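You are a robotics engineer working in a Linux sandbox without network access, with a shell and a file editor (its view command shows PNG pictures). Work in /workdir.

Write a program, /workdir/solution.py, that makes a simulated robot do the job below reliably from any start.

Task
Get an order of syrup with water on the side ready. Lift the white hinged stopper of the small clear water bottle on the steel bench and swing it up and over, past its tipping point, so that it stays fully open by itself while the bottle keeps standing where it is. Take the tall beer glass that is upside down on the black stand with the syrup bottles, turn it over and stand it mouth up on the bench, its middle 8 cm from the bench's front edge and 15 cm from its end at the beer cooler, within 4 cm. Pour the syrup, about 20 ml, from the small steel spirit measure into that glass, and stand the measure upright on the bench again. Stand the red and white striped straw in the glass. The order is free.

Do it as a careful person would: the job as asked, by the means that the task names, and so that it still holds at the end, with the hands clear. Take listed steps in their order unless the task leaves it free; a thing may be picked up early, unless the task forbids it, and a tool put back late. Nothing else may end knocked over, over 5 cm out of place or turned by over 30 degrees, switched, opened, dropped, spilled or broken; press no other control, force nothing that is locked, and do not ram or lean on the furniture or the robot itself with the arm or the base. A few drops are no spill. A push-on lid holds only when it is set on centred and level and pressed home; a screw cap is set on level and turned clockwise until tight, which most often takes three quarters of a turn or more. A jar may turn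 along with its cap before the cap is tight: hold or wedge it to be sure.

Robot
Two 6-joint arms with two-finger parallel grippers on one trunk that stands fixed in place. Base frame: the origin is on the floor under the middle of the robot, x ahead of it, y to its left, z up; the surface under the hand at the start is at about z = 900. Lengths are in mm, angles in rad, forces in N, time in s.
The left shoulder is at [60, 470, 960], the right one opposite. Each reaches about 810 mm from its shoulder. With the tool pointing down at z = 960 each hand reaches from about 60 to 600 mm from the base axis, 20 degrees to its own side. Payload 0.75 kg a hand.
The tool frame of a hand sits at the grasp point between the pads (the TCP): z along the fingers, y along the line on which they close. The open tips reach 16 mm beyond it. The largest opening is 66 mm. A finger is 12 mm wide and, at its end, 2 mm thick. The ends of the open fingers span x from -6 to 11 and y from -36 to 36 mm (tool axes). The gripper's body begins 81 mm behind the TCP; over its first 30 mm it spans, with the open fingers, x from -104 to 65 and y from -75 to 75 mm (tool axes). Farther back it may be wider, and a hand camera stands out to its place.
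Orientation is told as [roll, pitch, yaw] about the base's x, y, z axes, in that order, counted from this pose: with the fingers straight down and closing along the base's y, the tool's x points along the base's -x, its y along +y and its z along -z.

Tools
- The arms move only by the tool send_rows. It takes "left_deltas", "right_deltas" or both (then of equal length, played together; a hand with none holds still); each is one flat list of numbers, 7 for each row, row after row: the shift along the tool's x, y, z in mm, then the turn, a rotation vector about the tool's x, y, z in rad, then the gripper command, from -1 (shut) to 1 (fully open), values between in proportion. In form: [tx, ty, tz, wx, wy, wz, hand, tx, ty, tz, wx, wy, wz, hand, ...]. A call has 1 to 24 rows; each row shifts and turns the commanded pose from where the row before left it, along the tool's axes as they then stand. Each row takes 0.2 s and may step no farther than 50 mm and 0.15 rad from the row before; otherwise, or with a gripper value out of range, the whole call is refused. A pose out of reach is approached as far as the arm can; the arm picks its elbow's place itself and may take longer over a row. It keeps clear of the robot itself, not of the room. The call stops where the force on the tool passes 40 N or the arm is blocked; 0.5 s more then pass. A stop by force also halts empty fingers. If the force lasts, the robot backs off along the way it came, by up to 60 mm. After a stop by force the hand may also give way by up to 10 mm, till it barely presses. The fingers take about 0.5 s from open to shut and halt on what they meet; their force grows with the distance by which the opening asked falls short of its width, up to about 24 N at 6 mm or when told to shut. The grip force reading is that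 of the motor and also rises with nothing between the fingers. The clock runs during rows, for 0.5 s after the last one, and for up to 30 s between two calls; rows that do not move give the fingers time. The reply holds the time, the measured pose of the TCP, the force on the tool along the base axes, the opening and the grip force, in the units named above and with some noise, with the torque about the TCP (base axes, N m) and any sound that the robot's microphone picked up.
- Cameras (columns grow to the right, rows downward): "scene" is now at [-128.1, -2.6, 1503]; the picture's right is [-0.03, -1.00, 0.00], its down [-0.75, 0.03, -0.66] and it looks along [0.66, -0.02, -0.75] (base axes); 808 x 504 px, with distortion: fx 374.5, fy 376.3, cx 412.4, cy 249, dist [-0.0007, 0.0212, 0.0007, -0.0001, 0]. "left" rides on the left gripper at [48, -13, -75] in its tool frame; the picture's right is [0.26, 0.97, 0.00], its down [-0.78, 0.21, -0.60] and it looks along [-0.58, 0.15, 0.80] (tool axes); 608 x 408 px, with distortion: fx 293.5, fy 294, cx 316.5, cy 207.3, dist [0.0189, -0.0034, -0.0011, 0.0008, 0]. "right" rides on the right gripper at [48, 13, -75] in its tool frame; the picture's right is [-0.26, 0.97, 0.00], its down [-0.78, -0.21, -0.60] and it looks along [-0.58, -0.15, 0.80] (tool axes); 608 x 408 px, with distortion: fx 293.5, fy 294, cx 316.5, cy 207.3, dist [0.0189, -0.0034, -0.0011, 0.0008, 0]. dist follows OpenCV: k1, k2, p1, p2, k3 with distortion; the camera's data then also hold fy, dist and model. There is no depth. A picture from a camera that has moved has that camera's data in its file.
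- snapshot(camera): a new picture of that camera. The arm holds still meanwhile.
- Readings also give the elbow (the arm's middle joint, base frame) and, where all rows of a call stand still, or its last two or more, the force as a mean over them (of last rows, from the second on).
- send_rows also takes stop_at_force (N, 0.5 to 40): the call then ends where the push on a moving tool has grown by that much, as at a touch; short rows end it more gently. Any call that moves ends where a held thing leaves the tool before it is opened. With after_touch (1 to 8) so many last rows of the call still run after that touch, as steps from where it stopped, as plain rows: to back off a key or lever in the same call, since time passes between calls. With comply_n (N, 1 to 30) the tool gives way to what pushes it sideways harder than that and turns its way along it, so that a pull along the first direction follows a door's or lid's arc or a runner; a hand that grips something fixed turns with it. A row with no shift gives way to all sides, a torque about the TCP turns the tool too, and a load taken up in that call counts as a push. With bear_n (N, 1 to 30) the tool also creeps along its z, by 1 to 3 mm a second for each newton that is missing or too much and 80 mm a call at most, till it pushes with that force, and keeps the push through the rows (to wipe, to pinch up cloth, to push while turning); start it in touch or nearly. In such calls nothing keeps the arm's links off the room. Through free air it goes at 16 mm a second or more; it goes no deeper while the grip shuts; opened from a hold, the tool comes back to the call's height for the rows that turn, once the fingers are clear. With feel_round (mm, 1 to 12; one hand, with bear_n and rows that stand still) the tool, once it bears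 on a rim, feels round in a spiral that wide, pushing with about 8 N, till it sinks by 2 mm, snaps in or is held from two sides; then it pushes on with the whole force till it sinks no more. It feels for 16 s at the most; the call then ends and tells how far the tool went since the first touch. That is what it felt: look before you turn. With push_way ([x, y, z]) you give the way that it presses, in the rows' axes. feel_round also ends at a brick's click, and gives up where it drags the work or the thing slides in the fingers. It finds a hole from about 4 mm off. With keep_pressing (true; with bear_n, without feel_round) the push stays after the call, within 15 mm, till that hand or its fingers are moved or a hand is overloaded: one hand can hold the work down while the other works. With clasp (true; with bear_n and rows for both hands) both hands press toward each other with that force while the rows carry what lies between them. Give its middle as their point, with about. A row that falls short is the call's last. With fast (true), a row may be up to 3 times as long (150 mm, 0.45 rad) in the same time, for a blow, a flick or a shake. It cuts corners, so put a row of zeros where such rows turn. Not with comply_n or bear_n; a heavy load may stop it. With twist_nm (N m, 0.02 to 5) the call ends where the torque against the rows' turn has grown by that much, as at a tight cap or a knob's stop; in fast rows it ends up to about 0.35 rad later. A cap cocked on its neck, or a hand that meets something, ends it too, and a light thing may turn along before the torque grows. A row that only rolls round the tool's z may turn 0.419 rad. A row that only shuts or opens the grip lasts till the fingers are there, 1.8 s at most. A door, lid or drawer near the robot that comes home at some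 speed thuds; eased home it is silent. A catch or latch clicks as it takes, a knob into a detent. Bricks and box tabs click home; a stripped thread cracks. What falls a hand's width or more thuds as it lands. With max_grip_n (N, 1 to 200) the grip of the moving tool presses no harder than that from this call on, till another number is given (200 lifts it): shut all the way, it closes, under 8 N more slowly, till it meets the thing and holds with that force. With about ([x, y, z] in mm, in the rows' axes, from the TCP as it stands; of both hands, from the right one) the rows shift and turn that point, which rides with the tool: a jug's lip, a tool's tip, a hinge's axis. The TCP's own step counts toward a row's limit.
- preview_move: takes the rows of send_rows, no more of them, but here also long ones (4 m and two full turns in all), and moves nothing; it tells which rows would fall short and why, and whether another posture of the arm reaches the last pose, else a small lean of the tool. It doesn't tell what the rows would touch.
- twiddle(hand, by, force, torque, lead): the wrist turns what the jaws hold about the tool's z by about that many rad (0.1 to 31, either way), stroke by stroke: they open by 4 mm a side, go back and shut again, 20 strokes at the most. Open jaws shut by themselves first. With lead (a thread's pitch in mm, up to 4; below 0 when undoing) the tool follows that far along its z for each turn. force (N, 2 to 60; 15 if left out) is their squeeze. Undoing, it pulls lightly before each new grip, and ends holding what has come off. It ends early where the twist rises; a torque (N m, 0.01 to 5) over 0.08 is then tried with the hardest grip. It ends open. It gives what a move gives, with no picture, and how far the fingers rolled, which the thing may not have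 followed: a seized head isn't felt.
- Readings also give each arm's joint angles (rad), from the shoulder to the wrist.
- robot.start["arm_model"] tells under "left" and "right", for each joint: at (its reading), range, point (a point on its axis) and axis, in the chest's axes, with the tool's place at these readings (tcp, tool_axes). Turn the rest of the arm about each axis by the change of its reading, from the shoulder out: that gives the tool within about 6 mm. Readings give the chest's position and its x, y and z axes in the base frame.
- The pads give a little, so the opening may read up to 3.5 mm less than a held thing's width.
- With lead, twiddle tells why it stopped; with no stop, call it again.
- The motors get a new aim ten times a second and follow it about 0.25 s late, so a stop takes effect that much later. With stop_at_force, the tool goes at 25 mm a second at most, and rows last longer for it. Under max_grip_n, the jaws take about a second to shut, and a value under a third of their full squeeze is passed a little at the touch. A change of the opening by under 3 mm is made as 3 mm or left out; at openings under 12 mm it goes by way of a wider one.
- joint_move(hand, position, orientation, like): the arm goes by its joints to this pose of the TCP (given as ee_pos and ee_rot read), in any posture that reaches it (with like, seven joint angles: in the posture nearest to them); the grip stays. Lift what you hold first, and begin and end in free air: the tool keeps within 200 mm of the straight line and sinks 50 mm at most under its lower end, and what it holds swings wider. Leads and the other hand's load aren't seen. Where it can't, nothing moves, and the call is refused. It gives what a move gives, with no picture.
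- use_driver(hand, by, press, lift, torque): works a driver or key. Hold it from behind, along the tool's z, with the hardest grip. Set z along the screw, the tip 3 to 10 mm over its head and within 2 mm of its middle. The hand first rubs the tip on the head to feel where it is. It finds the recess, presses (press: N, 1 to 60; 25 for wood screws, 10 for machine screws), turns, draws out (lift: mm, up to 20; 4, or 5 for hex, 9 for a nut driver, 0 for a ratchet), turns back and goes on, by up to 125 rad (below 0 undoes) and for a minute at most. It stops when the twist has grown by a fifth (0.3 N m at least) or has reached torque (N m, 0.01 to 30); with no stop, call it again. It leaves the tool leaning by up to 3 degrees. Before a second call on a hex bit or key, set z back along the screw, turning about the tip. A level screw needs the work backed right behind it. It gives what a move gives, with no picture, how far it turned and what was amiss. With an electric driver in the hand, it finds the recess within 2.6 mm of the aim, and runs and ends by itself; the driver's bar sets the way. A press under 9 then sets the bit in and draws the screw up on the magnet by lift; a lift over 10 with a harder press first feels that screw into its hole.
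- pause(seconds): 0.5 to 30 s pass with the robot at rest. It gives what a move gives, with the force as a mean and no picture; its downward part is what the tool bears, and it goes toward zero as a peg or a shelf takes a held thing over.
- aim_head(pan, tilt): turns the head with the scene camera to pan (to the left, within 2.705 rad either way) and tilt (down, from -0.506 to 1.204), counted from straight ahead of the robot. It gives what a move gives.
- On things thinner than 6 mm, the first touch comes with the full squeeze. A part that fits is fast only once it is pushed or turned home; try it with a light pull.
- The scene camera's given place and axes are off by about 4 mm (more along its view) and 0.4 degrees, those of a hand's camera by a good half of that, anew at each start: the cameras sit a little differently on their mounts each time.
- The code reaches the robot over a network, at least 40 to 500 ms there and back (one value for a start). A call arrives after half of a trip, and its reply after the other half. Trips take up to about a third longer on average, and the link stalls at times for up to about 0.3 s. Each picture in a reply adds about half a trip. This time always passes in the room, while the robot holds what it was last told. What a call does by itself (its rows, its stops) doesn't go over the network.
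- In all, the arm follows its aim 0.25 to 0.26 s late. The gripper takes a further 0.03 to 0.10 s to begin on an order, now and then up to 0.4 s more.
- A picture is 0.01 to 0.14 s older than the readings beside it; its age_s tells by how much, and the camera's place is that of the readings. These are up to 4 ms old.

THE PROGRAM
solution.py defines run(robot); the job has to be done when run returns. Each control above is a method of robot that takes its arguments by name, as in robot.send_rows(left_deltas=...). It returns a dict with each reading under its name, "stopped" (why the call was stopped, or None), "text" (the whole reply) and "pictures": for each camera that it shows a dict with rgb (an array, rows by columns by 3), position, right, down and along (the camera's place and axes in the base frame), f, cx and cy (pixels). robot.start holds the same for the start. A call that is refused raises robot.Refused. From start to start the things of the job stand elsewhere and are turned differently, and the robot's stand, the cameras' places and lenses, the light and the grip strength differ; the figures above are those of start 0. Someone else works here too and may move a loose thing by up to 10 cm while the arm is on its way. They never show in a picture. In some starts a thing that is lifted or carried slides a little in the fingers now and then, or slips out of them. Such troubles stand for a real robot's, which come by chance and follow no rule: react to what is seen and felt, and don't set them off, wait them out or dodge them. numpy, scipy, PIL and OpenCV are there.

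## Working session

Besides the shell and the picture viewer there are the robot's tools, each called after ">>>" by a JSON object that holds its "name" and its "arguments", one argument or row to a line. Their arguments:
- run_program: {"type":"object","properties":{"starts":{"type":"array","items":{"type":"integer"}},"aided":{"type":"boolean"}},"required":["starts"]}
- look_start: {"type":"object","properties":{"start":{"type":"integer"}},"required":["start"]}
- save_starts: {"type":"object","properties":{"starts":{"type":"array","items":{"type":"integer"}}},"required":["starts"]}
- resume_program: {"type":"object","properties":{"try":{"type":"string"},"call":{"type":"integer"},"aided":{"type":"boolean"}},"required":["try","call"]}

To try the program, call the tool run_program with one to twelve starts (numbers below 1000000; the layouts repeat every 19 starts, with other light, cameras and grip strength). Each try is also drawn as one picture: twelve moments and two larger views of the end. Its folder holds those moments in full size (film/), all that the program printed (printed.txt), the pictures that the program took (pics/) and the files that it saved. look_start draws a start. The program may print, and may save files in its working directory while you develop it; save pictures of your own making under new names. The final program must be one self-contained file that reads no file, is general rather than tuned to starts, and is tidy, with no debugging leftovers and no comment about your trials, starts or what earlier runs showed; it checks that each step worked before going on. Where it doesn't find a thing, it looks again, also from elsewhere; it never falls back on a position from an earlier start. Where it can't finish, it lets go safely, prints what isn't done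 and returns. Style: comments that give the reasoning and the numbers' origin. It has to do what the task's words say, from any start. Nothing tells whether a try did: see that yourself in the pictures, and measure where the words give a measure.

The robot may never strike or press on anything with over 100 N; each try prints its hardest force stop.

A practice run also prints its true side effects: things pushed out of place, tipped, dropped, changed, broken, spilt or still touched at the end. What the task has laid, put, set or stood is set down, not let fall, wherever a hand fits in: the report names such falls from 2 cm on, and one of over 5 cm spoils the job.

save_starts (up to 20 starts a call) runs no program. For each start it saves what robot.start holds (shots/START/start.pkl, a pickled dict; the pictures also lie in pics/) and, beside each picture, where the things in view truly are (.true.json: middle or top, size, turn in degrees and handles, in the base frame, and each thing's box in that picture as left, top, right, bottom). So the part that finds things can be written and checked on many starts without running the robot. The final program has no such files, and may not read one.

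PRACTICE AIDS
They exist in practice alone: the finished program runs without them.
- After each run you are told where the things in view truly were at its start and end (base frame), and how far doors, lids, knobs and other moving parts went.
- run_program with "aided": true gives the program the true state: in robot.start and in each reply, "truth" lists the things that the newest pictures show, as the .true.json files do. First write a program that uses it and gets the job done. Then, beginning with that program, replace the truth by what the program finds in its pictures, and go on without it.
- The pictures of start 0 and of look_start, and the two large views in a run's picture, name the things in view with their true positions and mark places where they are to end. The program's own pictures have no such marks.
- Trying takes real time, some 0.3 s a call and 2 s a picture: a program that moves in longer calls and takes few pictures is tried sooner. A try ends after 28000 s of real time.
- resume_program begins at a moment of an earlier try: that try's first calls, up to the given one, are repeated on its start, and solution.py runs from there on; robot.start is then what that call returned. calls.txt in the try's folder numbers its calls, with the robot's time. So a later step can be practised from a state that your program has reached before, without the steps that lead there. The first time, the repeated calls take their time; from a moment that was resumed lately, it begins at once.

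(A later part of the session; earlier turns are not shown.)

```bash
cd /workdir/dev; cat parts/a_base.py parts/b_arm.py
```

```text
"""Gets an order of syrup with water on the side ready (lengths in mm, base frame)."""
import copy
import warnings

import cv2
import numpy as np
from scipy.ndimage import maximum_filter, uniform_filter1d
from scipy.optimize import least_squares, minimize
from scipy.spatial.distance import cdist
from scipy.spatial.transform import Rotation

TOP = 900.0                                # height of the bench and of the black stand
EX, EY, UP = np.eye(3)
FINGERS_DOWN = np.diag([-1.0, 1.0, -1.0])  # the tool's axes at roll = pitch = yaw = 0
FULL_GAP = 66.0


class Trouble(Exception):
    """A step can't go on as planned."""


def unit(v):
    return v / np.linalg.norm(v, axis=-1, keepdims=True)


def cross(a, b):
    """Cross products along the last axis; several times faster than numpy's for short lists."""
    return a[..., [1, 2, 0]] * b[..., [2, 0, 1]] - a[..., [2, 0, 1]] * b[..., [1, 2, 0]]


def turn(vector):
    """Rotation matrix of a rotation vector."""
    return cv2.Rodrigues(np.array(vector, float))[0]


def turn_of(matrix):
    return Rotation.from_matrix(matrix).as_rotvec()


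def squared(matrix):
    """The rotation nearest to a matrix of rounded axes."""
    u, _, vt = np.linalg.svd(matrix)
    return u @ vt


def heading(yaw):
    return np.array([np.cos(np.radians(yaw)), np.sin(np.radians(yaw)), 0.0])


def aim(yaw, down, roll=0.0):
    """Tool axes for fingers that point toward yaw and so far down (degrees).

    At roll 0 the jaws close level and the hand's camera is underneath; at 180 it is on top.
    """
    yaw, down, roll = np.radians([yaw, down - 90.0, roll])
    return turn(yaw * UP) @ turn(down * EY) @ FINGERS_DOWN @ turn(roll * UP)


def angle_between(a, b):
    return np.degrees(np.arccos(np.clip(unit(a) @ unit(b), -1.0, 1.0)))


class View:
    """A picture with its camera. The calibration keeps place and axes up to date."""

    def __init__(self, name, picture):
        self.name, self.rgb = name, np.asarray(picture["rgb"])
        self.told_place = np.array(picture["position"], float)
        self.told_axes = squared(np.array([picture[k] for k in ("right", "down", "along")], float).T)
        self.place, self.axes = self.told_place, self.told_axes
        self.focal = np.array([picture["f"], picture.get("fy", picture["f"])], float)
        self.centre = np.array([picture["cx"], picture["cy"]], float)
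        self.dist = np.array(picture.get("dist", np.zeros(5)), float)
        # On a log scale, contrasts don't depend on the brightness of the light.
        self.grey = np.log(cv2.cvtColor(self.rgb, cv2.COLOR_RGB2GRAY).astype(np.float32) + 10)
        self.free = np.ones(self.grey.shape, np.uint8)  # 0 where the robot hides the room
        self.free[:3] = self.free[-3:] = self.free[:, :3] = self.free[:, -3:] = 0
        self.joints, self.fields = None, {}

    def pixels(self, points):
        local = (np.asarray(points, float) - self.place) @ self.axes
        depth = np.maximum(local[..., 2], 1e-3)
        x, y = np.clip(local[..., 0] / depth, -2, 2), np.clip(local[..., 1] / depth, -2, 2)
        k1, k2, p1, p2, k3 = self.dist
        r = x * x + y * y
        gain = 1 + r * (k1 + r * (k2 + r * k3))
        return np.stack([x * gain + 2 * p1 * x * y + p2 * (r + 2 * x * x),
                         y * gain + 2 * p2 * x * y + p1 * (r + 2 * y * y)], -1) * self.focal + self.centre

    def rays(self, pixels):
        plain = (np.asarray(pixels, float) - self.centre) / self.focal
        xy = cv2.undistortPoints(plain.reshape(-1, 1, 2), np.eye(3), self.dist)[:, 0]
        return unit(np.c_[xy, np.ones(len(xy))]) @ self.axes.T

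    def sample(self, image, points):
        """Values of an image of this view at a grid of points in the room."""
        uv = self.pixels(points).astype(np.float32)
        return cv2.remap(image, uv[..., 0], uv[..., 1], cv2.INTER_LINEAR)

    def hide(self, points, margin=4):
        """Marks the outline of a convex part of the robot as hiding the room."""
        points = points[(points - self.place) @ self.axes[:, 2] > 3]
        if len(points) >= 3:
            hull = cv2.convexHull(np.rint(self.pixels(points)).astype(np.int32))
            cv2.fillConvexPoly(self.free, hull, 0)
            cv2.polylines(self.free, [hull], True, 0, 2 * margin + 1)


def at_height(place, rays, z):
    """Where rays from a place meet the level z."""
    return place + rays * ((z - place[..., 2]) / rays[..., 2])[..., None]


def level_grid(x0, x1, y0, y1, step, z=TOP):
    x, y = np.meshgrid(np.arange(x0, x1, step), np.arange(y0, y1, step), indexing="ij")
    return np.stack([x, y, np.full(x.shape, z)], -1)


# --- The arm -------------------------------------------------------------------------------

REAL_JOINTS = [0, 1, 3, 4, 5, 6]  # the third of the seven readings is a dummy
# From commanded against read joint angles: friction makes a joint trail by PLAY on either side
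# of where gravity leaves it (SAG). Each is a fixed part and a part per metre of the hand's lever.
PLAY = np.array([[3.0, 2.0, 8.0, 3.0, 4.0, 4.0], [0, 37, 0, 0, 0, 0]]) / 1000
SAG = np.array([[0.0, -6.0, 6.0, 0.0, 0.0, 0.0], [0, 57, 0, 52, 27, 0]]) / 1000
# The hand's shape in tool axes, from the task's figures and from pictures of one hand taken by
# the other. A finger is a V frame, given as sections (z, x from, x to, inner y, outer y).
FINGER = [(16, -4, 10, 0, 3), (0, -10, 15, 1, 8), (-20, -19, 23, 2, 14),
          (-40, -27, 30, 3, 21), (-60, -30, 31, 3, 24)]
HAND_BLOCKS = [((-31, 31), (-75, 75), (-97, -66)),       # rail
               ((31, 65), (-28, 28), (-92, -64)),        # camera
               ((-110, -62), (-23, 23), (-138, -92)),    # bracket opposite the camera
               ((-62, 26), (-22, 22), (-138, -100))]     # motor


def block_points(block):
    """Points no more than 22 mm apart on the faces of a box."""
    sides = [np.linspace(a, b, int(np.ceil((b - a) / 22)) + 1) for a, b in block]
    points = np.stack(np.meshgrid(*sides), -1).reshape(-1, 3)
    return points[np.isin(points, np.ravel(block)).any(1)]


def finger_points(gap, side):
    return np.array([[x, side * (gap / 2 + y), z] for z, *s in FINGER for x in s[:2] for y in s[2:]], float)


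HAND_POINTS = np.vstack([block_points(block) for block in HAND_BLOCKS])
NO_LOAD = np.zeros((0, 4))


def levers(tcp, tool, points, axes):
    """The lever in metres about each joint of the hand's weight, which lies 100 behind the TCP."""
    return cross(tcp - 100 * tool[:, 2] - points, axes)[:, 2] / 1000


class Arm:
    """One arm. Its joints and poses are the true ones: the readings, corrected by errors.

    errors holds the six joints' offsets, the foot's shift (x, y, z) and lean (about x, y), and
    how far the second to fifth joint flex for each metre of the hand's lever.
    """

    def __init__(self, robot, side):
        self.robot, self.side = robot, side
        model, chest = robot.start["arm_model"][side], np.array(robot.start["chest position"])
        self.model_at, self.limits, points, axes = (
            np.array(model[key], float)[REAL_JOINTS] for key in ("at", "range", "point", "axis"))
        self.model_points, self.model_axes = points + chest, unit(axes)
        self.model_tcp, self.model_tool = model["tcp"] + chest, squared(np.array(model["tool_axes"]).T)
        view = View(side, robot.start["pictures"][side])
        self.mount_place = self.model_tool.T @ (view.place - self.model_tcp)
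        self.mount_axes = self.model_tool.T @ view.axes
        self.errors = np.zeros(15)
        self.way, self.bias = np.zeros(6), np.zeros((2, 6))  # each joint's last direction; see follow
        self.command, self.grip = self.model_at.copy(), 1.0
        self.load = NO_LOAD  # balls (centre in tool axes, radius) that fill what is held
        self.trail = []      # the joints passed since the fingers last took something
        self.read(robot.start)
        self.ideal = copy.copy(self)  # the arm as its controller takes it to be

    def read(self, reply):
        self.reading = np.array(reply[self.side + "_joint angles"], float)[REAL_JOINTS]
        self.gap = reply[self.side + "_finger_gap"]

    @property
    def offset(self):
        return self.errors[:6]

    @property
    def joints(self):
        return self.reading + self.offset

    def chain(self, joints, errors=None):
        """The TCP, the tool's axes, and each joint's point and axis."""
        rotation, shift, points, axes = np.eye(3), np.zeros(3), np.empty((6, 3)), np.empty((6, 3))
        for i, angle in enumerate(joints - self.model_at):
            points[i], axes[i] = rotation @ self.model_points[i] + shift, rotation @ self.model_axes[i]
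            rotation = rotation @ turn(self.model_axes[i] * angle)
            shift = points[i] - rotation @ self.model_points[i]
        errors = self.errors if errors is None else errors
        tcp, tool = rotation @ self.model_tcp + shift, rotation @ self.model_tool
        spins = axes * (np.r_[0, errors[11:], 0] * levers(tcp, tool, points, axes))[:, None]
        spins[0] = errors[9], errors[10], 0
        return tcp + errors[6:9] + cross(spins, tcp - points).sum(0), turn(spins.sum(0)) @ tool, points, axes

    def pose(self, joints=None):
        return self.chain(self.joints if joints is None else joints)[:2]

    def solve(self, place, tool, near):
        """The joints for a pose, in the posture of near; None if it is out of reach."""
        joints = np.array(near, float)
        for _ in range(30):
            tcp, now, points, axes = self.chain(joints)
            error = np.r_[(place - tcp) / 300, turn_of(tool @ now.T)]  # 300 mm count as 1 rad
            if np.abs(error).max() < 1e-4:
                return joints
            jacobian = np.r_[cross(axes, tcp - points).T / 300, axes.T]
            step = jacobian.T @ np.linalg.solve(jacobian @ jacobian.T + 1e-5 * np.eye(6), error)
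            joints += step * min(1.0, 0.6 / np.abs(step).max())
        return None

    def within_limits(self, joints, margin=0.04):
        motor = joints - self.offset
        return bool(np.all((motor > self.limits[:, 0] + margin) & (motor < self.limits[:, 1] - margin)))

    def postures(self, place, tool):
        """The joints for a pose with the elbow up, for either bend of the wrist."""
        wrist = place - 200 * tool[:, 2] - self.model_points[1]  # the wrist is 200 behind the TCP
        if np.linalg.norm(wrist) > 595:  # upper arm 306 and forearm 300, not quite straight
            return []
        waist = np.arctan2(wrist[1], wrist[0]) * self.model_axes[0, 2]
        joints = self.solve(place, tool, [waist, 0.0, 1.6, 0.5, 0.8, 0.0])
        if joints is None or joints[2] < 0.1:
            return []
        both = [(j + np.pi) % (2 * np.pi) - np.pi
                for j in (joints, joints * [1, 1, 1, 1, -1, 1] + [0, 0, 0, np.pi, 0, np.pi])]
        both = [self.solve(place, tool, j) for j in both]
        return [j for j in both if j is not None and self.within_limits(j)]

    def track(self, poses, near):
        """The joints along poses; None where one is out of reach or the wrist would flip."""
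        path = []
        for place, tool in poses:
            joints = self.solve(place, tool, near)
            if joints is None or not self.within_limits(joints) or abs(joints[4]) < 0.12 \
                    or joints[4] * near[4] < 0 or joints[2] < 0.35:
                return None
            path.append(joints)
            near = joints
        return path

    def balls(self, joints, gap, load=None, fingers=True):
        """Points with radii that outline the arm, its hand and its load."""
        tcp, tool, points, _ = self.chain(joints)
        hand = np.vstack([HAND_POINTS] + [finger_points(gap, side) for side in (-1, 1) if fingers])
        local = np.vstack([np.c_[hand, np.zeros(len(hand))], [[0, 0, -150, 36], [0, 0, -190, 40]],
                           self.load if load is None else load])
        shoulder, elbow, wrist = points[1], points[2], points[4]
        share = np.linspace(0, 1, 9)[:, None]
        links = np.vstack([np.c_[wrist + (elbow - wrist) * share, [40] * 4 + [30] * 5],
                           np.c_[elbow + (shoulder - elbow) * share[:6], [38] * 6]])
        return np.vstack([np.c_[tcp + local[:, :3] @ tool.T, local[:, 3]], links])

    def hull(self):
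        """A few large balls that cover the arm as it stands."""
        tcp, tool = self.pose()
        hand = np.array([(0, 0, -15, 30 + self.gap / 4), (0, -45, -78, 46), (0, 45, -78, 46), (45, 0, -78, 34),
                         (-85, 0, -115, 40), (-20, 0, -120, 48)])
        return np.vstack([np.c_[tcp + hand[:, :3] @ tool.T, hand[:, 3]], self.balls(self.joints, 0)[-15:]])

    def _rows(self, commands):
        """Rows that lead the command through these motor angles, cut to the length allowed."""
        rows, (place, tool) = [], self.ideal.pose(self.command)
        for command in commands:
            goal, goal_tool = self.ideal.pose(command)
            spin = turn_of(tool.T @ goal_tool)
            count = int(max(np.linalg.norm(goal - place) / 48, np.linalg.norm(spin) / 0.145)) + 1
            shift = (goal - place) / count
            for _ in range(count):
                rows.append([*(tool.T @ shift), *(spin / count), self.grip])
                tool = tool @ turn(spin / count)
            place, tool, self.command = goal, goal_tool, command
        return np.array(rows)

    def _command_for(self, joints):
        """The motor angles to ask for, so that the arm comes to rest at these joints."""
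        factors = np.array([np.ones(6), levers(*self.chain(joints))])
        sag, play = (SAG * factors).sum(0), (PLAY * np.abs(factors)).sum(0)
        bias = (self.bias[0] * (1 - self.way) + self.bias[1] * (1 + self.way)) / 2
        return joints - self.offset - sag - bias + play * self.way

    def _send(self, rows, **options):
        for first in range(0, len(rows), 24):
            reply = self.robot.send_rows(
                **{self.side + "_deltas": rows[first:first + 24].ravel().tolist()}, **options)
            self.read(reply)
            if reply["stopped"]:
                self.jump(self.joints)
                raise Trouble(f"the {self.side} arm was stopped: {reply['stopped']}")

    def jump(self, joints):
        """A move by the joints. Rows are relative; this also tells where the command now stands."""
        self.way = np.zeros(6)
        command = self._command_for(joints)
        place, tool = self.ideal.pose(command)
        with warnings.catch_warnings():
            warnings.simplefilter("ignore")  # a level hand has no unique angles; any will do
            angles = Rotation.from_matrix(tool @ FINGERS_DOWN).as_euler("xyz")
        reply = self.robot.joint_move(hand=self.side, position=place.tolist(), orientation=angles.tolist(),
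                                      like=np.insert(command, 2, 0.0).tolist())
        self.read(reply)
        self.command = command
        self.trail.append(joints)
        if reply["stopped"] or np.abs(self.joints - joints).max() > 0.5:
            self.command = self._command_for(self.joints)
            raise Trouble(f"the {self.side} arm didn't reach its posture: {reply['stopped']}")

    def follow(self, path, learn=1.0):
        """Plays joint vectors, one a row, with friction and sag fed forward.

        What a joint still lacks at the end is learnt as a bias for its direction, and half of
        it for the other. Nothing must be learnt where the hand may bear on something.
        """
        commands, before, start = [], self.joints, self.reading
        for joints in path:
            self.way = np.clip(self.way + (joints - before) / 0.002, -1, 1)
            commands.append(self._command_for(joints))
            before = joints
        self._send(self._rows(commands))
        self.trail += path[5:-1:6] + path[-1:]
        lack = np.clip(self.joints - path[-1], -0.03, 0.03)
        lack *= learn * ((np.abs(self.reading - start) > 0.004) | (np.abs(lack) > 0.0025))
        self.bias += lack * (0.75 + 0.25 * np.array([-self.way, self.way]))

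    def line(self, place, tool=None, speed=100.0, spin=0.5, learn=1.0):
        """Goes straight to a pose, easing in and out; speeds are peaks, per second."""
        start = self.pose()
        self.sweep(eased(start, (place, start[1] if tool is None else tool), speed, spin), learn)

    def sweep(self, poses, learn=1.0):
        """Passes through poses that lie 0.2 s apart."""
        path = self.track(poses, self.joints)
        if path is None:
            raise Trouble(f"the {self.side} arm has no way to {np.round(poses[-1][0])}")
        self.follow(path, learn)

    def go(self, place, tool=None, speed=100.0, spin=0.5, within=1.5):
        """A straight move, then small ones until the hand is within so many mm."""
        tool = self.pose()[1] if tool is None else tool
        for _ in range(5):
            self.line(place, tool, speed, spin)
            tcp, now = self.pose()
            if np.linalg.norm(tcp - place) < within and np.linalg.norm(turn_of(now.T @ tool)) < 0.01 * within:
                return
            speed, spin = min(speed, 30.0), min(spin, 0.2)

    def touch_down(self, place, tool, beyond):
        """Lowers the hand to where it should bear on the bench, and on until it stays behind."""
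        self.go(place + 14 * UP, tool, 50)
        self.line(place + 7 * UP, tool, 20)  # learns how the joints trail on the way down
        for depth in np.arange(4.0, beyond + 4, 4):
            self.line(place - depth * UP, tool, 15, learn=0)
            lag = self.pose()[0][2] - place[2] + depth
            print('   touch', depth, round(lag, 2), self.pose()[0] - place, self.robot.last[self.side + '_force'])  #D
            if lag > 3.5:  # in free air it is under 2
                self.line(place + (lag - depth - 1) * UP, tool, 15, learn=0)
                return True
        return False

    def swing(self, goal):
        """Goes straight in joint space."""
        start = self.joints
        count = int(np.max(np.abs(goal - start) / [0.07, 0.07, 0.09, 0.12, 0.1, 0.14]) * 1.5) + 2
        path = [start + (goal - start) * share for share in ease(count)]
        if min(abs(joints[4]) for joints in [start] + path) > 0.25:
            return self.follow(path, 0.4)  # at speed, much of what is lacking is chance
        # With the wrist nearly straight, tool poses don't tell the posture: go by the joints,
        # in short legs so that the way stays the one that was checked.
        legs = int(np.max(np.abs(goal - start) / [0.6, 0.6, 0.6, 1.3, 0.9, 1.8])) + 1
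        for leg in range(1, legs + 1):
            joints = start + (goal - start) * leg / legs
            if abs(joints[4]) < 0.12:
                joints[4] = np.copysign(0.12, goal[4])
            self.jump(joints)

    def set_gap(self, gap, force=200.0, wait=1):
        """Opens or shuts the fingers; returns the opening that they came to."""
        self.grip = float(np.clip(2 * gap / FULL_GAP - 1, -1, 1))
        self._send(np.array([[0.0] * 6 + [self.grip]] * wait), max_grip_n=force)
        return self.gap

    def rest(self, seconds=0.5):
        self.read(self.robot.pause(seconds=seconds))


def ease(count):
    share = np.arange(1, count + 1) / count
    return share * share * (3 - 2 * share)


def between(start, goal, shares):
    spin = turn_of(goal[1] @ start[1].T)
    return [(start[0] + (goal[0] - start[0]) * share, turn(spin * share) @ start[1]) for share in shares]


def eased(start, goal, speed, spin):
    """Poses 0.2 s apart from start to goal. The easing peaks at 1.5 times the mean speed."""
    seconds = 1.5 * max(np.linalg.norm(goal[0] - start[0]) / speed,
                        np.linalg.norm(turn_of(goal[1] @ start[1].T)) / spin)
    return between(start, goal, ease(max(2, int(np.ceil(seconds / 0.2)))))
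```

```bash
cd /workdir/dev; cat parts/c_calib.py parts/d_find.py parts/d_round.py
```

```text
# --- Calibration ---------------------------------------------------------------------------

CELL = 1.5  # mm a pixel in the views of the bench from above


def scratches(view, grid, reach, corner):
    """The fine texture of the bench as seen from above, and where it can be seen."""
    seen = (view.sample(view.free, grid) > 0) & (np.linalg.norm(grid - view.place, axis=-1) < reach)
    seen &= (grid[..., 0] > corner[0] + 6) & (grid[..., 1] < corner[1] - 2)  # the gleam of the edges wanders
    seen = cv2.erode(seen.astype(np.uint8), np.ones((7, 7), np.uint8))
    grey = view.sample(view.grey, grid)
    # Scratches are 2 mm wide and 2 % brighter than the steel; stronger edges mustn't outweigh them.
    fine = cv2.GaussianBlur(grey, (0, 0), 1.0) - cv2.GaussianBlur(grey, (0, 0), 3.5)
    return np.tanh(fine / 0.02) * seen, seen


class Calibration:
    """Finds the joints' offsets and the cameras' mounts by matching the bench's scratches.

    The readings are off by degrees, but by constant joint offsets. A scratch that the scene
    camera and a hand's camera both see must lie at one place on the bench, and a few pictures
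    from unlike postures then fix all offsets and mounts to about a millimetre.
    """

    # Expected size of each unknown, from the task's figures: the scene camera's shift and turn,
    # then for each arm its errors and its camera's shift and turn.
    ARM_SPREAD = np.r_[[0.012] * 3, [0.06] * 3, [1.5] * 3, [0.006] * 2, [0.012, 0.02, 0.06, 0.06]]
    SPREAD = np.r_[4, 4, 10, [0.007] * 3, np.tile(np.r_[ARM_SPREAD, 2, 2, 5, [0.004] * 3], 2)]

    def __init__(self, arms, scene, corner):
        self.arms, self.scene, self.corner = arms, scene, corner
        self.values, self.matches = np.zeros(len(self.SPREAD)), []

    def share(self, name, values):
        return values[6:27] if name == "left" else values[27:]

    def camera(self, view, values):
        if view.name == "scene":
            return view.told_place + view.told_axes @ values[:3], view.told_axes @ turn(values[3:6])
        arm, own = self.arms[view.name], self.share(view.name, values)
        tcp, tool = arm.chain(view.joints + own[:6], own[:15])[:2]
        return tcp + tool @ (arm.mount_place + arm.mount_axes @ own[15:18]), tool @ arm.mount_axes @ turn(own[18:])

    def correct(self, view):
        view.place, view.axes = self.camera(view, self.values)
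        return view

    def _compare(self, view, grid, reference, search, half=16):
        """For patches of 5 cm, their likeness to the scene picture at each shift."""
        # Beyond three camera heights the bench is seen at too flat an angle.
        texture, seen = scratches(view, grid, 3.2 * (view.place[2] - TOP), self.corner)
        points, likeness, edge = [], [], half + search
        for i in range(edge, grid.shape[0] - edge, half):
            for j in range(edge, grid.shape[1] - edge, half):
                if reference[i, j] != 0 and seen[i - half:i + half + 1, j - half:j + half + 1].mean() > 0.75:
                    points.append(grid[i, j])
                    likeness.append(cv2.matchTemplate(
                        reference[i - edge:i + edge + 1, j - edge:j + edge + 1],
                        texture[i - half:i + half + 1, j - half:j + half + 1], cv2.TM_CCOEFF_NORMED))
        return np.array(points), np.array(likeness)

    def _guesses(self, view, grid, reference, search=40):
        """Turns of the hand to try: none, then those up to 8 degrees that most patches agree on.

        They are about the wrist, since its joints have the largest offsets.
        """
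        yield view.place, view.axes
        points, likeness = self._compare(view, grid, reference, search)
        if len(points) < 12:
            return
        likeness = np.maximum(maximum_filter(likeness, (1, 5, 5)), 0) ** 2
        pick = np.linspace(0, len(points) - 1, min(len(points), 120)).astype(int)
        steps = np.radians(np.arange(-8.4, 8.5, 0.7))
        turns = np.stack(np.meshgrid(steps, steps, steps), -1).reshape(-1, 3)
        spins = Rotation.from_rotvec(turns).as_matrix()
        wrist = self.arms[view.name].chain(view.joints)[2][4]
        places = wrist + spins @ (view.place - wrist)
        rays = np.einsum("tij,pj->tpi", spins, points[pick] - view.place)
        shifts = at_height(places[:, None], rays, TOP) - points[pick]
        cells = np.rint(shifts[..., :2] / CELL).astype(int) + search
        inside = ((cells >= 0) & (cells <= 2 * search)).all(-1)
        cells = np.clip(cells, 0, 2 * search)
        votes = (likeness[pick, cells[..., 0], cells[..., 1]] * inside).sum(1)
        for _ in range(8):
            best = votes.argmax()
            yield places[best], spins[best] @ view.axes
            votes[np.median(np.linalg.norm(shifts - shifts[best], axis=-1), axis=1) < 9] = 0

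    def _peaks(self, view, grid, reference, search):
        """Rays of the view, the scene picture's points that they match, and each match's weights."""
        rays, targets, weights = [], [], []
        patches = list(zip(*self._compare(view, grid, reference, search)))
        for point, likeness in patches:
            i, j = np.unravel_index(likeness.argmax(), likeness.shape)
            if likeness[i, j] < 0.4 or min(i, j) == 0 or max(i, j) == 2 * search:
                continue
            m = likeness[i - 1:i + 2, j - 1:j + 2]
            mixed = (m[0, 2] + m[2, 0] - m[0, 0] - m[2, 2]) / 4
            bend = np.array([[2 * m[1, 1] - m[0, 1] - m[2, 1], mixed], [mixed, 2 * m[1, 1] - m[1, 0] - m[1, 2]]])
            sharpness, directions = np.linalg.eigh(bend)  # a lone scratch tells nothing along itself
            if sharpness[0] > 0.005:
                fine = np.clip(np.linalg.solve(bend, [m[2, 1] - m[0, 1], m[1, 2] - m[1, 0]]) / 2, -1, 1)
                rays.append(view.axes.T @ (point - view.place))
                targets.append(point + np.r_[(np.array([i, j]) - search + fine) * CELL, 0])
                weights.append((directions * np.sqrt(sharpness / 0.15)).T * m[1, 1])
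        return np.array(rays), np.array(targets), np.array(weights), len(patches)

    @staticmethod
    def _misses(place, axes, rays, targets, weights):
        return np.einsum("pij,pj->pi", weights, (at_height(place, rays @ axes.T, TOP) - targets)[:, :2])

    def _match(self, view, guess, grid, reference):
        """The matches that agree on one pose of the camera, starting from a guess; None if too few do."""
        trial = copy.copy(view)
        trial.place, trial.axes = guess
        for search in (8, 8, 6, 3):
            rays, targets, weights, patches = self._peaks(trial, grid, reference, search)
            if len(rays) < 12:
                return None
            fit = least_squares(  # matches are good to 0.4 mm; the camera's place is known to 15
                lambda v: np.r_[self._misses(trial.place + v[3:], turn(v[:3]) @ trial.axes, rays, targets,
                                             weights).ravel() / 0.4, (trial.place + v[3:] - view.place) / 15],
                np.zeros(6), loss="cauchy", x_scale=[0.01] * 3 + [3.0] * 3, max_nfev=30)
            trial.place, trial.axes = trial.place + fit.x[3:], turn(fit.x[:3]) @ trial.axes
        good = np.linalg.norm(self._misses(trial.place, trial.axes, rays, targets, weights), axis=1) < 0.8
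        print('      match', view.name, good.sum(), len(good), patches)  #D
        # At the right pose a quarter of all patches agree; a wrong one may still fit a twentieth.
        if good.sum() < max(20, 0.11 * patches, 0.6 * len(good)):
            return None
        return view, rays[good], (targets[good] - self.scene.place) @ self.scene.axes, weights[good]

    def add(self, view):
        """Takes a hand's picture into the calibration, if it shows enough of the bench."""
        x, y = self.corner[:2]
        grid = level_grid(x - 80, x + 560, y - 1150, y + 80, CELL)
        reference = scratches(self.scene, grid, 1300, self.corner)[0]
        for guess in self._guesses(self.correct(view), grid, reference):
            match = self._match(view, guess, grid, reference)
            if match:
                self.matches.append(match)
                self._adjust()
                return True
        return False

    def count(self, name):
        return sum(view.name == name for view, *_ in self.matches)

    def _adjust(self):
        def residuals(values):
            place, axes = self.camera(self.scene, values)
            parts = [values / self.SPREAD]
            for view, rays, scene_rays, weights in self.matches:
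                targets = at_height(place, scene_rays @ axes.T, TOP)
                misses = self._misses(*self.camera(view, values), rays, targets, weights).ravel()
                # A picture's matches share their errors, so it counts as 20 of them at most.
                # The soft limit at 1 mm keeps a falsely matched picture from winning.
                parts.append(misses / (1 + misses ** 2) ** 0.25 / 0.4 / np.sqrt(max(1, len(rays) / 20)))
            return np.concatenate(parts)

        self.values = least_squares(residuals, self.values, x_scale=self.SPREAD, max_nfev=15, ftol=1e-4).x
        self.correct(self.scene)
        for name, arm in self.arms.items():
            arm.errors = self.share(name, self.values)[:15].copy()


# --- Finding things ------------------------------------------------------------------------

def strong_peaks(values):
    return np.flatnonzero((values >= 0.4 * values.max()) & (values == maximum_filter(values, 15)))


def find_corner(scene):
    """The bench's front corner at the cooler, from its two edges as seen from above."""
    grid = level_grid(120, 800, -500, 560, 1.0)
    xs, ys = grid[:, 0, 0], grid[0, :, 1]
    grey = cv2.GaussianBlur(scene.sample(scene.grey, grid), (0, 0), 1.5)
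    # Coming from the right, the end is the first long step from light steel to dark. Medians
    # along an edge ignore whatever stands on it or crosses it.
    step = np.median(-np.gradient(grey, axis=1)[(xs > 380) & (xs < 650)], axis=0) * (ys > 50)
    end = strong_peaks(step)[0]
    # The front edge gleams. The drawers' edges below it run the same way, but seem nearer.
    profile = np.median(grey[:, max(0, end - 420):end - 10], axis=1)
    ridge = (2 * profile - np.roll(profile, 6) - np.roll(profile, -6)) * ((xs > 130) & (xs < 520))
    front = strong_peaks(ridge)[-1]
    if step[end] < 0.02 or ridge[front] < 0.06:
        return None
    return np.array([xs[front], ys[end], TOP])


def edge_field(view, blur):
    """For each pixel, cosine and sine of twice its edge's direction, times the edge's clarity.

    Glass and steel look lighter or darker than what is behind them, so only the direction counts.
    """
    if blur not in view.fields:
        gy, gx = np.gradient(cv2.GaussianBlur(view.grey, (0, 0), 0.8))
        power = gx * gx + gy * gy
        # The median is the picture's grain; an edge of a few times that counts nearly in full.
        power += 4 * np.median(power[view.free > 0]) + 1e-5
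        field = cv2.GaussianBlur(np.dstack([gx * gx - gy * gy, 2 * gx * gy]) / power[..., None], (0, 0), blur)
        view.fields[blur] = np.dstack([field * view.free[..., None], view.free]).astype(np.float32)
    return view.fields[blur]


def edge_support(view, points, tangents, blur):
    """How well edges run along the tangents at these points (-1 to 1), and whether they are in view."""
    uv = view.pixels(points)
    du, dv = np.moveaxis(view.pixels(points + tangents) - uv, -1, 0)
    uv = uv.astype(np.float32)
    cosine, sine, seen = np.moveaxis(cv2.remap(edge_field(view, blur), uv[..., 0], uv[..., 1], cv2.INTER_LINEAR), -1, 0)
    return (cosine * (dv * dv - du * du) - sine * 2 * du * dv) / (du * du + dv * dv + 1e-9), seen


def best_place(score, places):
    """Of places 3 mm apart on a level, the best by score(places, rough), refined to 0.4 mm."""
    rough, found = score(places, True), []
    for _ in range(4):
        best = places[rough.argmax()]
        rough[np.linalg.norm(places - best, axis=1) < 9] = -1
        for cell in (1.5, 0.4):
            near = best + level_grid(-3 * cell, 3.1 * cell, -3 * cell, 3.1 * cell, cell, 0.0).reshape(-1, 3)
            fine = score(near, False)
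            best = near[fine.argmax()]
        found.append((best, fine.max()))
    return max(found, key=lambda pair: pair[1])


class Round:
    """A round thing: its profile and the rings that show on it, both as (height, radius)."""

    def __init__(self, profile, rings):
        self.heights, self.radii = np.array(profile, float).T
        self.rings, self.height = rings, self.heights[-1]

    def radius(self, height):
        return np.interp(height, self.heights, self.radii)

    def outline(self, feet, axis, eye, step):
        """Points and tangents of the outline for each of the feet, and which of them can be seen."""
        sight = eye - feet
        rise = sight @ axis
        toward = sight - rise[:, None] * axis
        distance = np.linalg.norm(toward, axis=1)[:, None]
        toward = toward / distance
        aside = cross(axis, toward)

        def outward(angles):
            return np.cos(angles)[..., None] * toward[:, None] + np.sin(angles)[..., None] * aside[:, None]

        h = np.arange(self.heights[0] + step / 2, self.height, step)
        r, slope = self.radius(h), (self.radius(h + 1) - self.radius(h - 1)) / 2
        cosine = (r + slope * (rise[:, None] - h)) / distance  # where the line of sight grazes the wall
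        parts = []
        for side in (-1, 1):
            out = outward(side * np.arccos(np.clip(cosine, -1, 1)))
            parts.append((h[:, None] * axis + r[:, None] * out, axis + slope[:, None] * out, np.abs(cosine) < 0.9))
        for height, radius in self.rings:
            angles = np.linspace(-np.pi, np.pi, int(5 * radius / step), endpoint=False) + 0 * distance
            out = outward(angles)
            whole = rise > height if height else rise < 0  # from behind, only its near half shows
            parts.append((height * axis + radius * out, cross(axis, out), whole[:, None] | (np.abs(angles) < 1.6)))
        points, tangents, shown = (np.concatenate(part, 1) for part in zip(*parts))
        return feet[:, None] + points, tangents, shown

    def scores(self, views, feet, axis, blur, step):
        """The mean edge support of the outline over the views, for each of the feet."""
        total, count = np.zeros(len(feet)), np.zeros(len(feet))
        for view in views:
            for first in range(0, len(feet), 4000):
                some = slice(first, first + 4000)
                points, tangents, shown = self.outline(feet[some], axis, view.place, step)
                support, seen = edge_support(view, points, tangents, blur)
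                total[some] += (support * shown).sum(1) / shown.sum(1)
                count[some] += (seen * shown).sum(1) / shown.sum(1)
        return total / np.maximum(count, 0.6 * min(len(views), 4))  # a glimpse of a part isn't a sighting

    def find(self, views, feet, axis=UP):
        return best_place(lambda some, rough: self.scores(views, some, axis, *((1.2, 7.0) if rough else (0.7, 3.0))), feet)

    def load(self, foot, axis):
        """Points on the thing, as balls, from its foot and axis in tool axes."""
        heights = np.linspace(0, self.height, int(self.height / 20) + 1)
        out = unit(cross(axis, EY))
        return np.array([[*(foot + h * axis + self.radius(h) * (turn(axis * angle) @ out)), 0]
                         for h in heights for angle in np.arange(8) * np.pi / 4])

    def refine(self, view, foot, axis=UP, reach=8.0):
        """The foot near this one, in all three directions, that fits one close picture best.

        A hand's camera sits fast on the hand, so this is true to the fingers in any posture.
        """
        sight = unit(foot + self.height / 2 * axis - view.place)
        aside = unit(cross(sight, axis))
        frame = np.array([1.5 * sight, aside, cross(sight, aside)])  # depth shows least
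        for blur, cell, count in ((2.0, reach / 5, 11), (1.0, 0.5, 7)):
            feet = foot + (np.indices((count,) * 3).reshape(3, -1).T - count // 2) * cell @ frame
            scores = self.scores([view], feet, axis, blur, 3.0)
            foot = feet[scores.argmax()]
        return foot, scores.max()


# Measured in close pictures. The rings are the foot, the glass's floor, and the mouth.
GLASS = Round([(0, 25.3), (15, 24.3), (35, 23.3), (55, 23.7), (73, 25.3), (88, 26.8), (105, 28.4), (120, 29.5),
               (140, 29), (158, 27.5)], rings=[(0, 24), (12, 22.6), (158, 27.5)])
MEASURE = Round([(0, 19.5), (38, 9.5), (88, 21)], rings=[(0, 19.5), (88, 21)])
```

```bash
cd /workdir/dev; cat parts/d_stopper.py parts/d_straw.py parts/e_room.py parts/e_room_eyes.py
```

```text
# The swing stopper, measured in close pictures: the hinge's height over the bench, and the
# distances from the hinge of the dome's centre and of the red seal.
HINGE_HEIGHT, DOME, SEAL, DOME_RADIUS = 209.0, 42.0, 39.3, 13.0
# One half of the shut stopper's wire, from the hinge: toward where it swings, aside, and up.
WIRE = np.array([(0, 20, 33), (0, 22, 0), (14, 18, -14), (30, 0, -24)], float)


def dome_scores(views, hinges, axes):
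    """How well a white dome on a red seal shows in the direction of axes from the hinges."""
    angles = np.radians(np.arange(-90, 91, 15))[:, None]
    total = count = 0
    for view in views:
        centres = (hinges + DOME * axes)[:, None]
        sight = unit(centres - view.place)
        aside = unit(cross(sight, axes[:, None]))
        out = np.cos(angles) * cross(aside, sight) + np.sin(angles) * aside
        edge, seen = edge_support(view, centres + DOME_RADIUS * out, cross(sight, out), 0.7)
        lighter = view.sample(view.grey, centres + 10.5 * out) - view.sample(view.grey, centres + 15.5 * out)
        near_side = np.cos(angles) * cross(aside, axes[:, None]) + np.sin(angles) * aside
        red = view.sample(redness(view), (hinges + SEAL * axes)[:, None] + 13.7 * near_side)
        total += ((edge + np.tanh(lighter / 0.3) + 2 * np.tanh(red / 0.25)) * seen).mean(1) / 4
        count += seen.mean(1)
    return total / np.maximum(count, 0.6 * min(len(views), 4))


def find_hinge(views, places, axis=UP):
    """The hinge among these places, for a stopper that points along axis, and the match's score."""
    return best_place(lambda hinges, _: dome_scores(views, hinges, axis + 0 * hinges), places)


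def find_swing(views, hinge):
    """The level direction in which the stopper swings: its wire's lever points that way."""
    shares = np.linspace(0.1, 0.9, 9)[:, None, None]
    points = (WIRE[:-1] + shares * np.diff(WIRE, axis=0)).reshape(-1, 3)
    tangents = np.tile(unit(np.diff(WIRE, axis=0)), (9, 1))
    yaws, scores = np.arange(0, 360, 2.0), 0
    for side in (-1, 1):
        frames = np.array([[heading(yaw), side * heading(yaw + 90), UP] for yaw in yaws])
        for view in views:
            scores += edge_support(view, hinge + points @ frames, tangents @ frames, 1.0)[0].mean(1)
    return heading(yaws[uniform_filter1d(scores, 5, mode="wrap").argmax()])


def swung(swing, angle):
    """The turn of the stopper at an opening angle in degrees."""
    return turn(cross(UP, swing) * np.radians(angle))


def find_opening(views, hinge, swing):
    """The stopper's opening angle, its hinge and the match's score. The bottle may have crept a little."""
    angles = np.arange(-10, 140, 2.0)
    axes = np.array([swung(swing, angle) @ UP for angle in angles])
    hinges = hinge + level_grid(-9, 10, -6, 7, 1.5, 0.0).reshape(-1, 3)
    # Near the shut position a shift looks like a turn, so the smaller shift is preferred.
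    scores = np.array([dome_scores(views, place + 0 * axes, axes) - 0.003 * np.linalg.norm(place - hinge)
                       for place in hinges])
    i, j = np.unravel_index(scores.argmax(), scores.shape)
    return angles[j], hinges[i], scores[i, j]


STRAW_LENGTH, STRAW_RADIUS = 197.0, 3.0


def redness(view):
    """Red and blue beyond green, as a share of the picture's brightness. Warm light doesn't count."""
    if "red" not in view.fields:
        rgb, free = cv2.GaussianBlur(view.rgb.astype(np.float32) + 1, (0, 0), 0.6), view.free > 0
        rgb /= np.median(rgb[free] / rgb[free][:, 1:2], axis=0)  # the colour cast
        view.fields["red"] = rgb @ np.float32([1, -2, 1]) / np.percentile(rgb[free][:, 1], 70).astype(np.float32)
    return view.fields["red"]


def pinkness(ridge, red):
    """From 0 to 1. The stripes blur to a ridge of 0.1 to 0.3; what is plain red has 0.8 and more."""
    return np.clip(np.tanh(ridge / 0.1), 0, 1) * np.clip(4 - 5 * red, 0, 1)


def straw_scores(views, middles, ways):
    """How much of each of these straight straws shows as a thin pink line (0 to 1)."""
    points = middles[:, None] + np.arange(-97.5, 98, 3)[:, None] * ways[:, None]
    total = count = 0
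    for view in views:
        aside = unit(cross(middles - view.place, ways))[:, None]
        # Three steps along are one stripe; three steps across are the straw's width.
        red = [uniform_filter1d(view.sample(redness(view), points + k * aside), 3) for k in (-8, -2, 0, 2, 8)]
        seen, middle = view.sample(view.free, points), sum(red[1:4]) / 3
        total += (pinkness(middle - np.maximum(red[0], red[4]), middle) * seen).mean(1)
        count += 0.3 + 0.7 * seen.mean(1)  # what is hidden counts a little against a guess
    return total / count


def fit_straw(views, place, starts, steps):
    """Refines the best of the starts; place turns a list of such values into middles and ways."""
    starts = np.array(starts, float)
    first = starts[straw_scores(views, *place(starts)).argmax()]
    fit = minimize(lambda values: -straw_scores(views, *place(values[None]))[0], first, method="Nelder-Mead",
                   options={"initial_simplex": np.vstack([first, first + np.diag(steps)]), "xatol": 0.05})
    middles, ways = place(fit.x[None])
    return middles[0], ways[0], -fit.fun


def find_lying_straw(views, corner):
    """The middle and direction of the straw on the bench (it may overhang), and the match's score."""
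    grid = level_grid(corner[0] - 100, corner[0] + 390, corner[1] - 900, corner[1] + 40, 2.0, TOP + STRAW_RADIUS)
    pink = 0
    for view in views:
        red = cv2.GaussianBlur(view.sample(redness(view), grid), (0, 0), 1.0)
        pink += pinkness(red - cv2.morphologyEx(red, cv2.MORPH_OPEN, np.ones((9, 9))), red) * view.sample(view.free, grid)
    starts = []
    for yaw in np.arange(0, 180, 1.5):
        reach = np.rint(49 * heading(yaw)[1::-1]).astype(int)
        line = cv2.line(np.zeros((99, 99), np.float32), (49 - reach).tolist(), (49 + reach).tolist(), 1.0)
        match = cv2.filter2D(pink, -1, line, borderType=cv2.BORDER_CONSTANT)[50:-50, 50:-50]
        starts.append([*grid[50:-50, 50:-50][np.unravel_index(match.argmax(), match.shape)][:2], yaw])

    def place(values):
        middles = np.clip(values[:, :2], [corner[0], -np.inf], [np.inf, corner[1]])  # or it would have fallen
        return np.c_[middles, np.full(len(values), TOP + STRAW_RADIUS)], np.array([heading(y) for y in values[:, 2]])

    return fit_straw(views, place, starts, [3, 3, 1])


# --- Keeping clear -------------------------------------------------------------------------

# Space that the arms stay out of, measured in pictures from the bench's front corner at the
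# cooler: boxes as (x range, y range, z range), and round things as (x, y, radius, height).
BOXES = {
    "bench": ((0, 720), (-1500, 0), (-900, 0)),
    "stand": ((228, 720), (82, 580), (-900, 0)),
    "hoses": ((-60, 230), (130, 580), (-900, -36)),
    "cooler": ((253, 720), (204, 580), (0, 900)),
    "drip tray": ((82, 255), (220, 490), (20, 78)),
    "taps": ((110, 255), (255, 480), (300, 600)),
    "syrup bottles": ((360, 720), (100, 185), (0, 322)),
    "card reader": ((280, 480), (-150, -55), (0, 62)),
    "back row": ((400, 720), (-1500, -60), (0, 260)),
    "utensils": ((255, 400), (-1500, -480), (0, 35)),
}
POSTS = {
    "syrup bottle": (356, 141, 39, 322),
    "tumbler on the tray": (136, 311, 45, 175),
    "first tumbler": (330, -220, 43, 100),
    "second tumbler": (330, -320, 43, 100),
    "third tumbler": (330, -420, 43, 100),
}
TRUNK = ((-400, 170), (-700, 700), (0, 840))  # the robot's platform, in the base frame


class Room:
    """Boxes and upright cylinders that the arms keep clear of, as they do of each other."""

    def __init__(self, corner, arms):
        self.arms, self.posts = arms, {}
        self.boxes = {name: np.array(box, float) + corner[:, None] for name, box in BOXES.items()}
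        self.boxes["trunk"] = np.array(TRUNK, float)
        for name, (x, y, radius, height) in POSTS.items():
            self.put(name, corner + [x, y, 0], radius, height)

    def put(self, name, place, radius, top, bottom=0.0):
        self.posts[name] = place[:2], radius, TOP + bottom, TOP + top

    def gaps(self, arm, balls, skip=()):
        """Each obstacle's distance from the nearest of an arm's balls."""
        centres, radii, gaps = balls[:, :3], balls[:, 3], {}
        for name, box in self.boxes.items():
            if name not in skip:
                gaps[name] = outside(np.maximum(box[:, 0] - centres, centres - box[:, 1]), radii)
        for name, (place, radius, bottom, top) in self.posts.items():
            if name not in skip:
                across = np.linalg.norm(centres[:, :2] - place, axis=1) - radius
                gaps[name] = outside(np.c_[across, np.maximum(bottom - centres[:, 2], centres[:, 2] - top)], radii)
        for other in self.arms.values():
            if other is not arm and "other arm" not in skip:
                hull = other.hull()
                gaps["other arm"] = float(np.min(cdist(centres, hull[:, :3]) - hull[:, 3] - radii[:, None]))
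        return gaps

    def clearance(self, arm, path, gap, skip=(), **options):
        return min(self.gaps(arm, np.vstack([arm.balls(joints, gap, **options) for joints in path]), skip).values())

    def _is_free(self, arm, start, goal, need):
        count = int(np.max(np.abs(goal - start) / [0.04, 0.04, 0.05, 0.1, 0.08, 0.15])) + 2
        path = start + (goal - start) * np.linspace(0, 1, count)[:, None]
        return all(self.clearance(arm, path[first::4], arm.gap) >= need for first in range(min(4, count)))

    def travel(self, arm, goal):
        """Takes the arm to these joints, by way of one or two other postures if it has to."""
        start, dice = arm.joints, np.random.default_rng(0)
        # 30 mm covers the arm's trailing at speed, where the ends of the way leave that much.
        need = min(30.0, 0.85 * self.clearance(arm, [start, goal], arm.gap) - 1)
        ways = [[goal]]
        for spread in np.linspace(0.1, 1.0, 500):
            detour = np.array([0, -0.5, -0.3, 0, 0, 0]) * spread  # back and up is where the room is free
            shares = [[0.5], [0.0], [1.0], [0.0, 1.0], [0.2, 0.8]][dice.integers(5)]
            ways.append([start + (goal - start) * share + detour
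                         + spread * dice.normal(0, [0.3, 0.3, 0.4, 0.5, 0.5, 0.4]) for share in shares] + [goal])
        for way in ways:
            if all(arm.within_limits(joints, 0.02) and abs(joints[0]) < 2 for joints in way) and all(
                    self._is_free(arm, a, b, need) for a, b in zip([start] + way, way)):
                print('      travel', arm.side, len(way), 'need %.0f' % need)  #D
                for joints in way:
                    arm.swing(joints)
                return
        raise Trouble(f"the {arm.side} arm has no clear way")

    def rate(self, arm, poses, gap, skip=(), near=None, **options):
        """How well the arm passes straight through poses, and its joints on the way.

        The merit is the clearance in mm, up to 30, less something for a nearly straight wrist.
        Without near, both bends of the wrist are tried.
        """
        dense = poses[:1]
        for start, goal in zip(poses, poses[1:]):
            count = int(max(np.linalg.norm(goal[0] - start[0]) / 20, np.linalg.norm(turn_of(goal[1] @ start[1].T)) / 0.2))
            dense += between(start, goal, np.linspace(0, 1, count + 2)[1:])
        best = -np.inf, None
        for first in arm.postures(*poses[0]) if near is None else [near]:
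            path = arm.track(dense, first)
            if path:
                bends = np.array(path)[:, 4]
                merit = min(30.0, self.clearance(arm, path, gap, skip, **options))
                merit -= 40 * max(0.0, 0.4 - np.abs(bends).min()) + 2 * (bends[0] < 0)
                best = max(best, (merit, path), key=lambda pair: pair[0])
        return best


def outside(excess, radii):
    """The least signed distance of balls from a shape, given their excess along its axes."""
    return float(np.min(np.linalg.norm(np.maximum(excess, 0), axis=1) + np.minimum(excess.max(1), 0) - radii))


class Eyes:
    """Takes pictures, places their cameras and marks what the robot itself hides in them."""

    def __init__(self, robot, arms):
        self.robot, self.arms, self.calibration = robot, arms, None

    def take(self, name):
        view = View(name, self.robot.snapshot(camera=name)["pictures"][name])
        if name != "scene":
            # The arm may have crept since its last reading; the picture's own data are newer.
            arm, tool = self.arms[name], view.told_axes @ self.arms[name].mount_axes.T
            view.joints = arm.ideal.solve(view.told_place - tool @ arm.mount_place, tool, arm.reading)
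            if view.joints is not None:
                arm.reading = view.joints
            view.joints = arm.reading
        if self.calibration:
            self.calibration.correct(view)
        # To a hand's camera the other arm is mostly behind what it looks at, so it isn't marked.
        for arm in self.arms.values() if name == "scene" else [self.arms[name]]:
            tcp, tool, joints, _ = arm.chain(arm.joints)
            for side in (-1, 1):
                view.hide(tcp + finger_points(arm.gap, side) @ tool.T)
            if name == "scene":
                view.hide(tcp + HAND_POINTS @ tool.T)
                cube = block_points([(-40, 40)] * 3)  # the links are up to 80 thick
                for a, b in zip([joints[1], joints[2], joints[4]], [joints[2], joints[4], tcp - 140 * tool[:, 2]]):
                    view.hide(np.vstack([a + cube, b + cube]))
        return view
```

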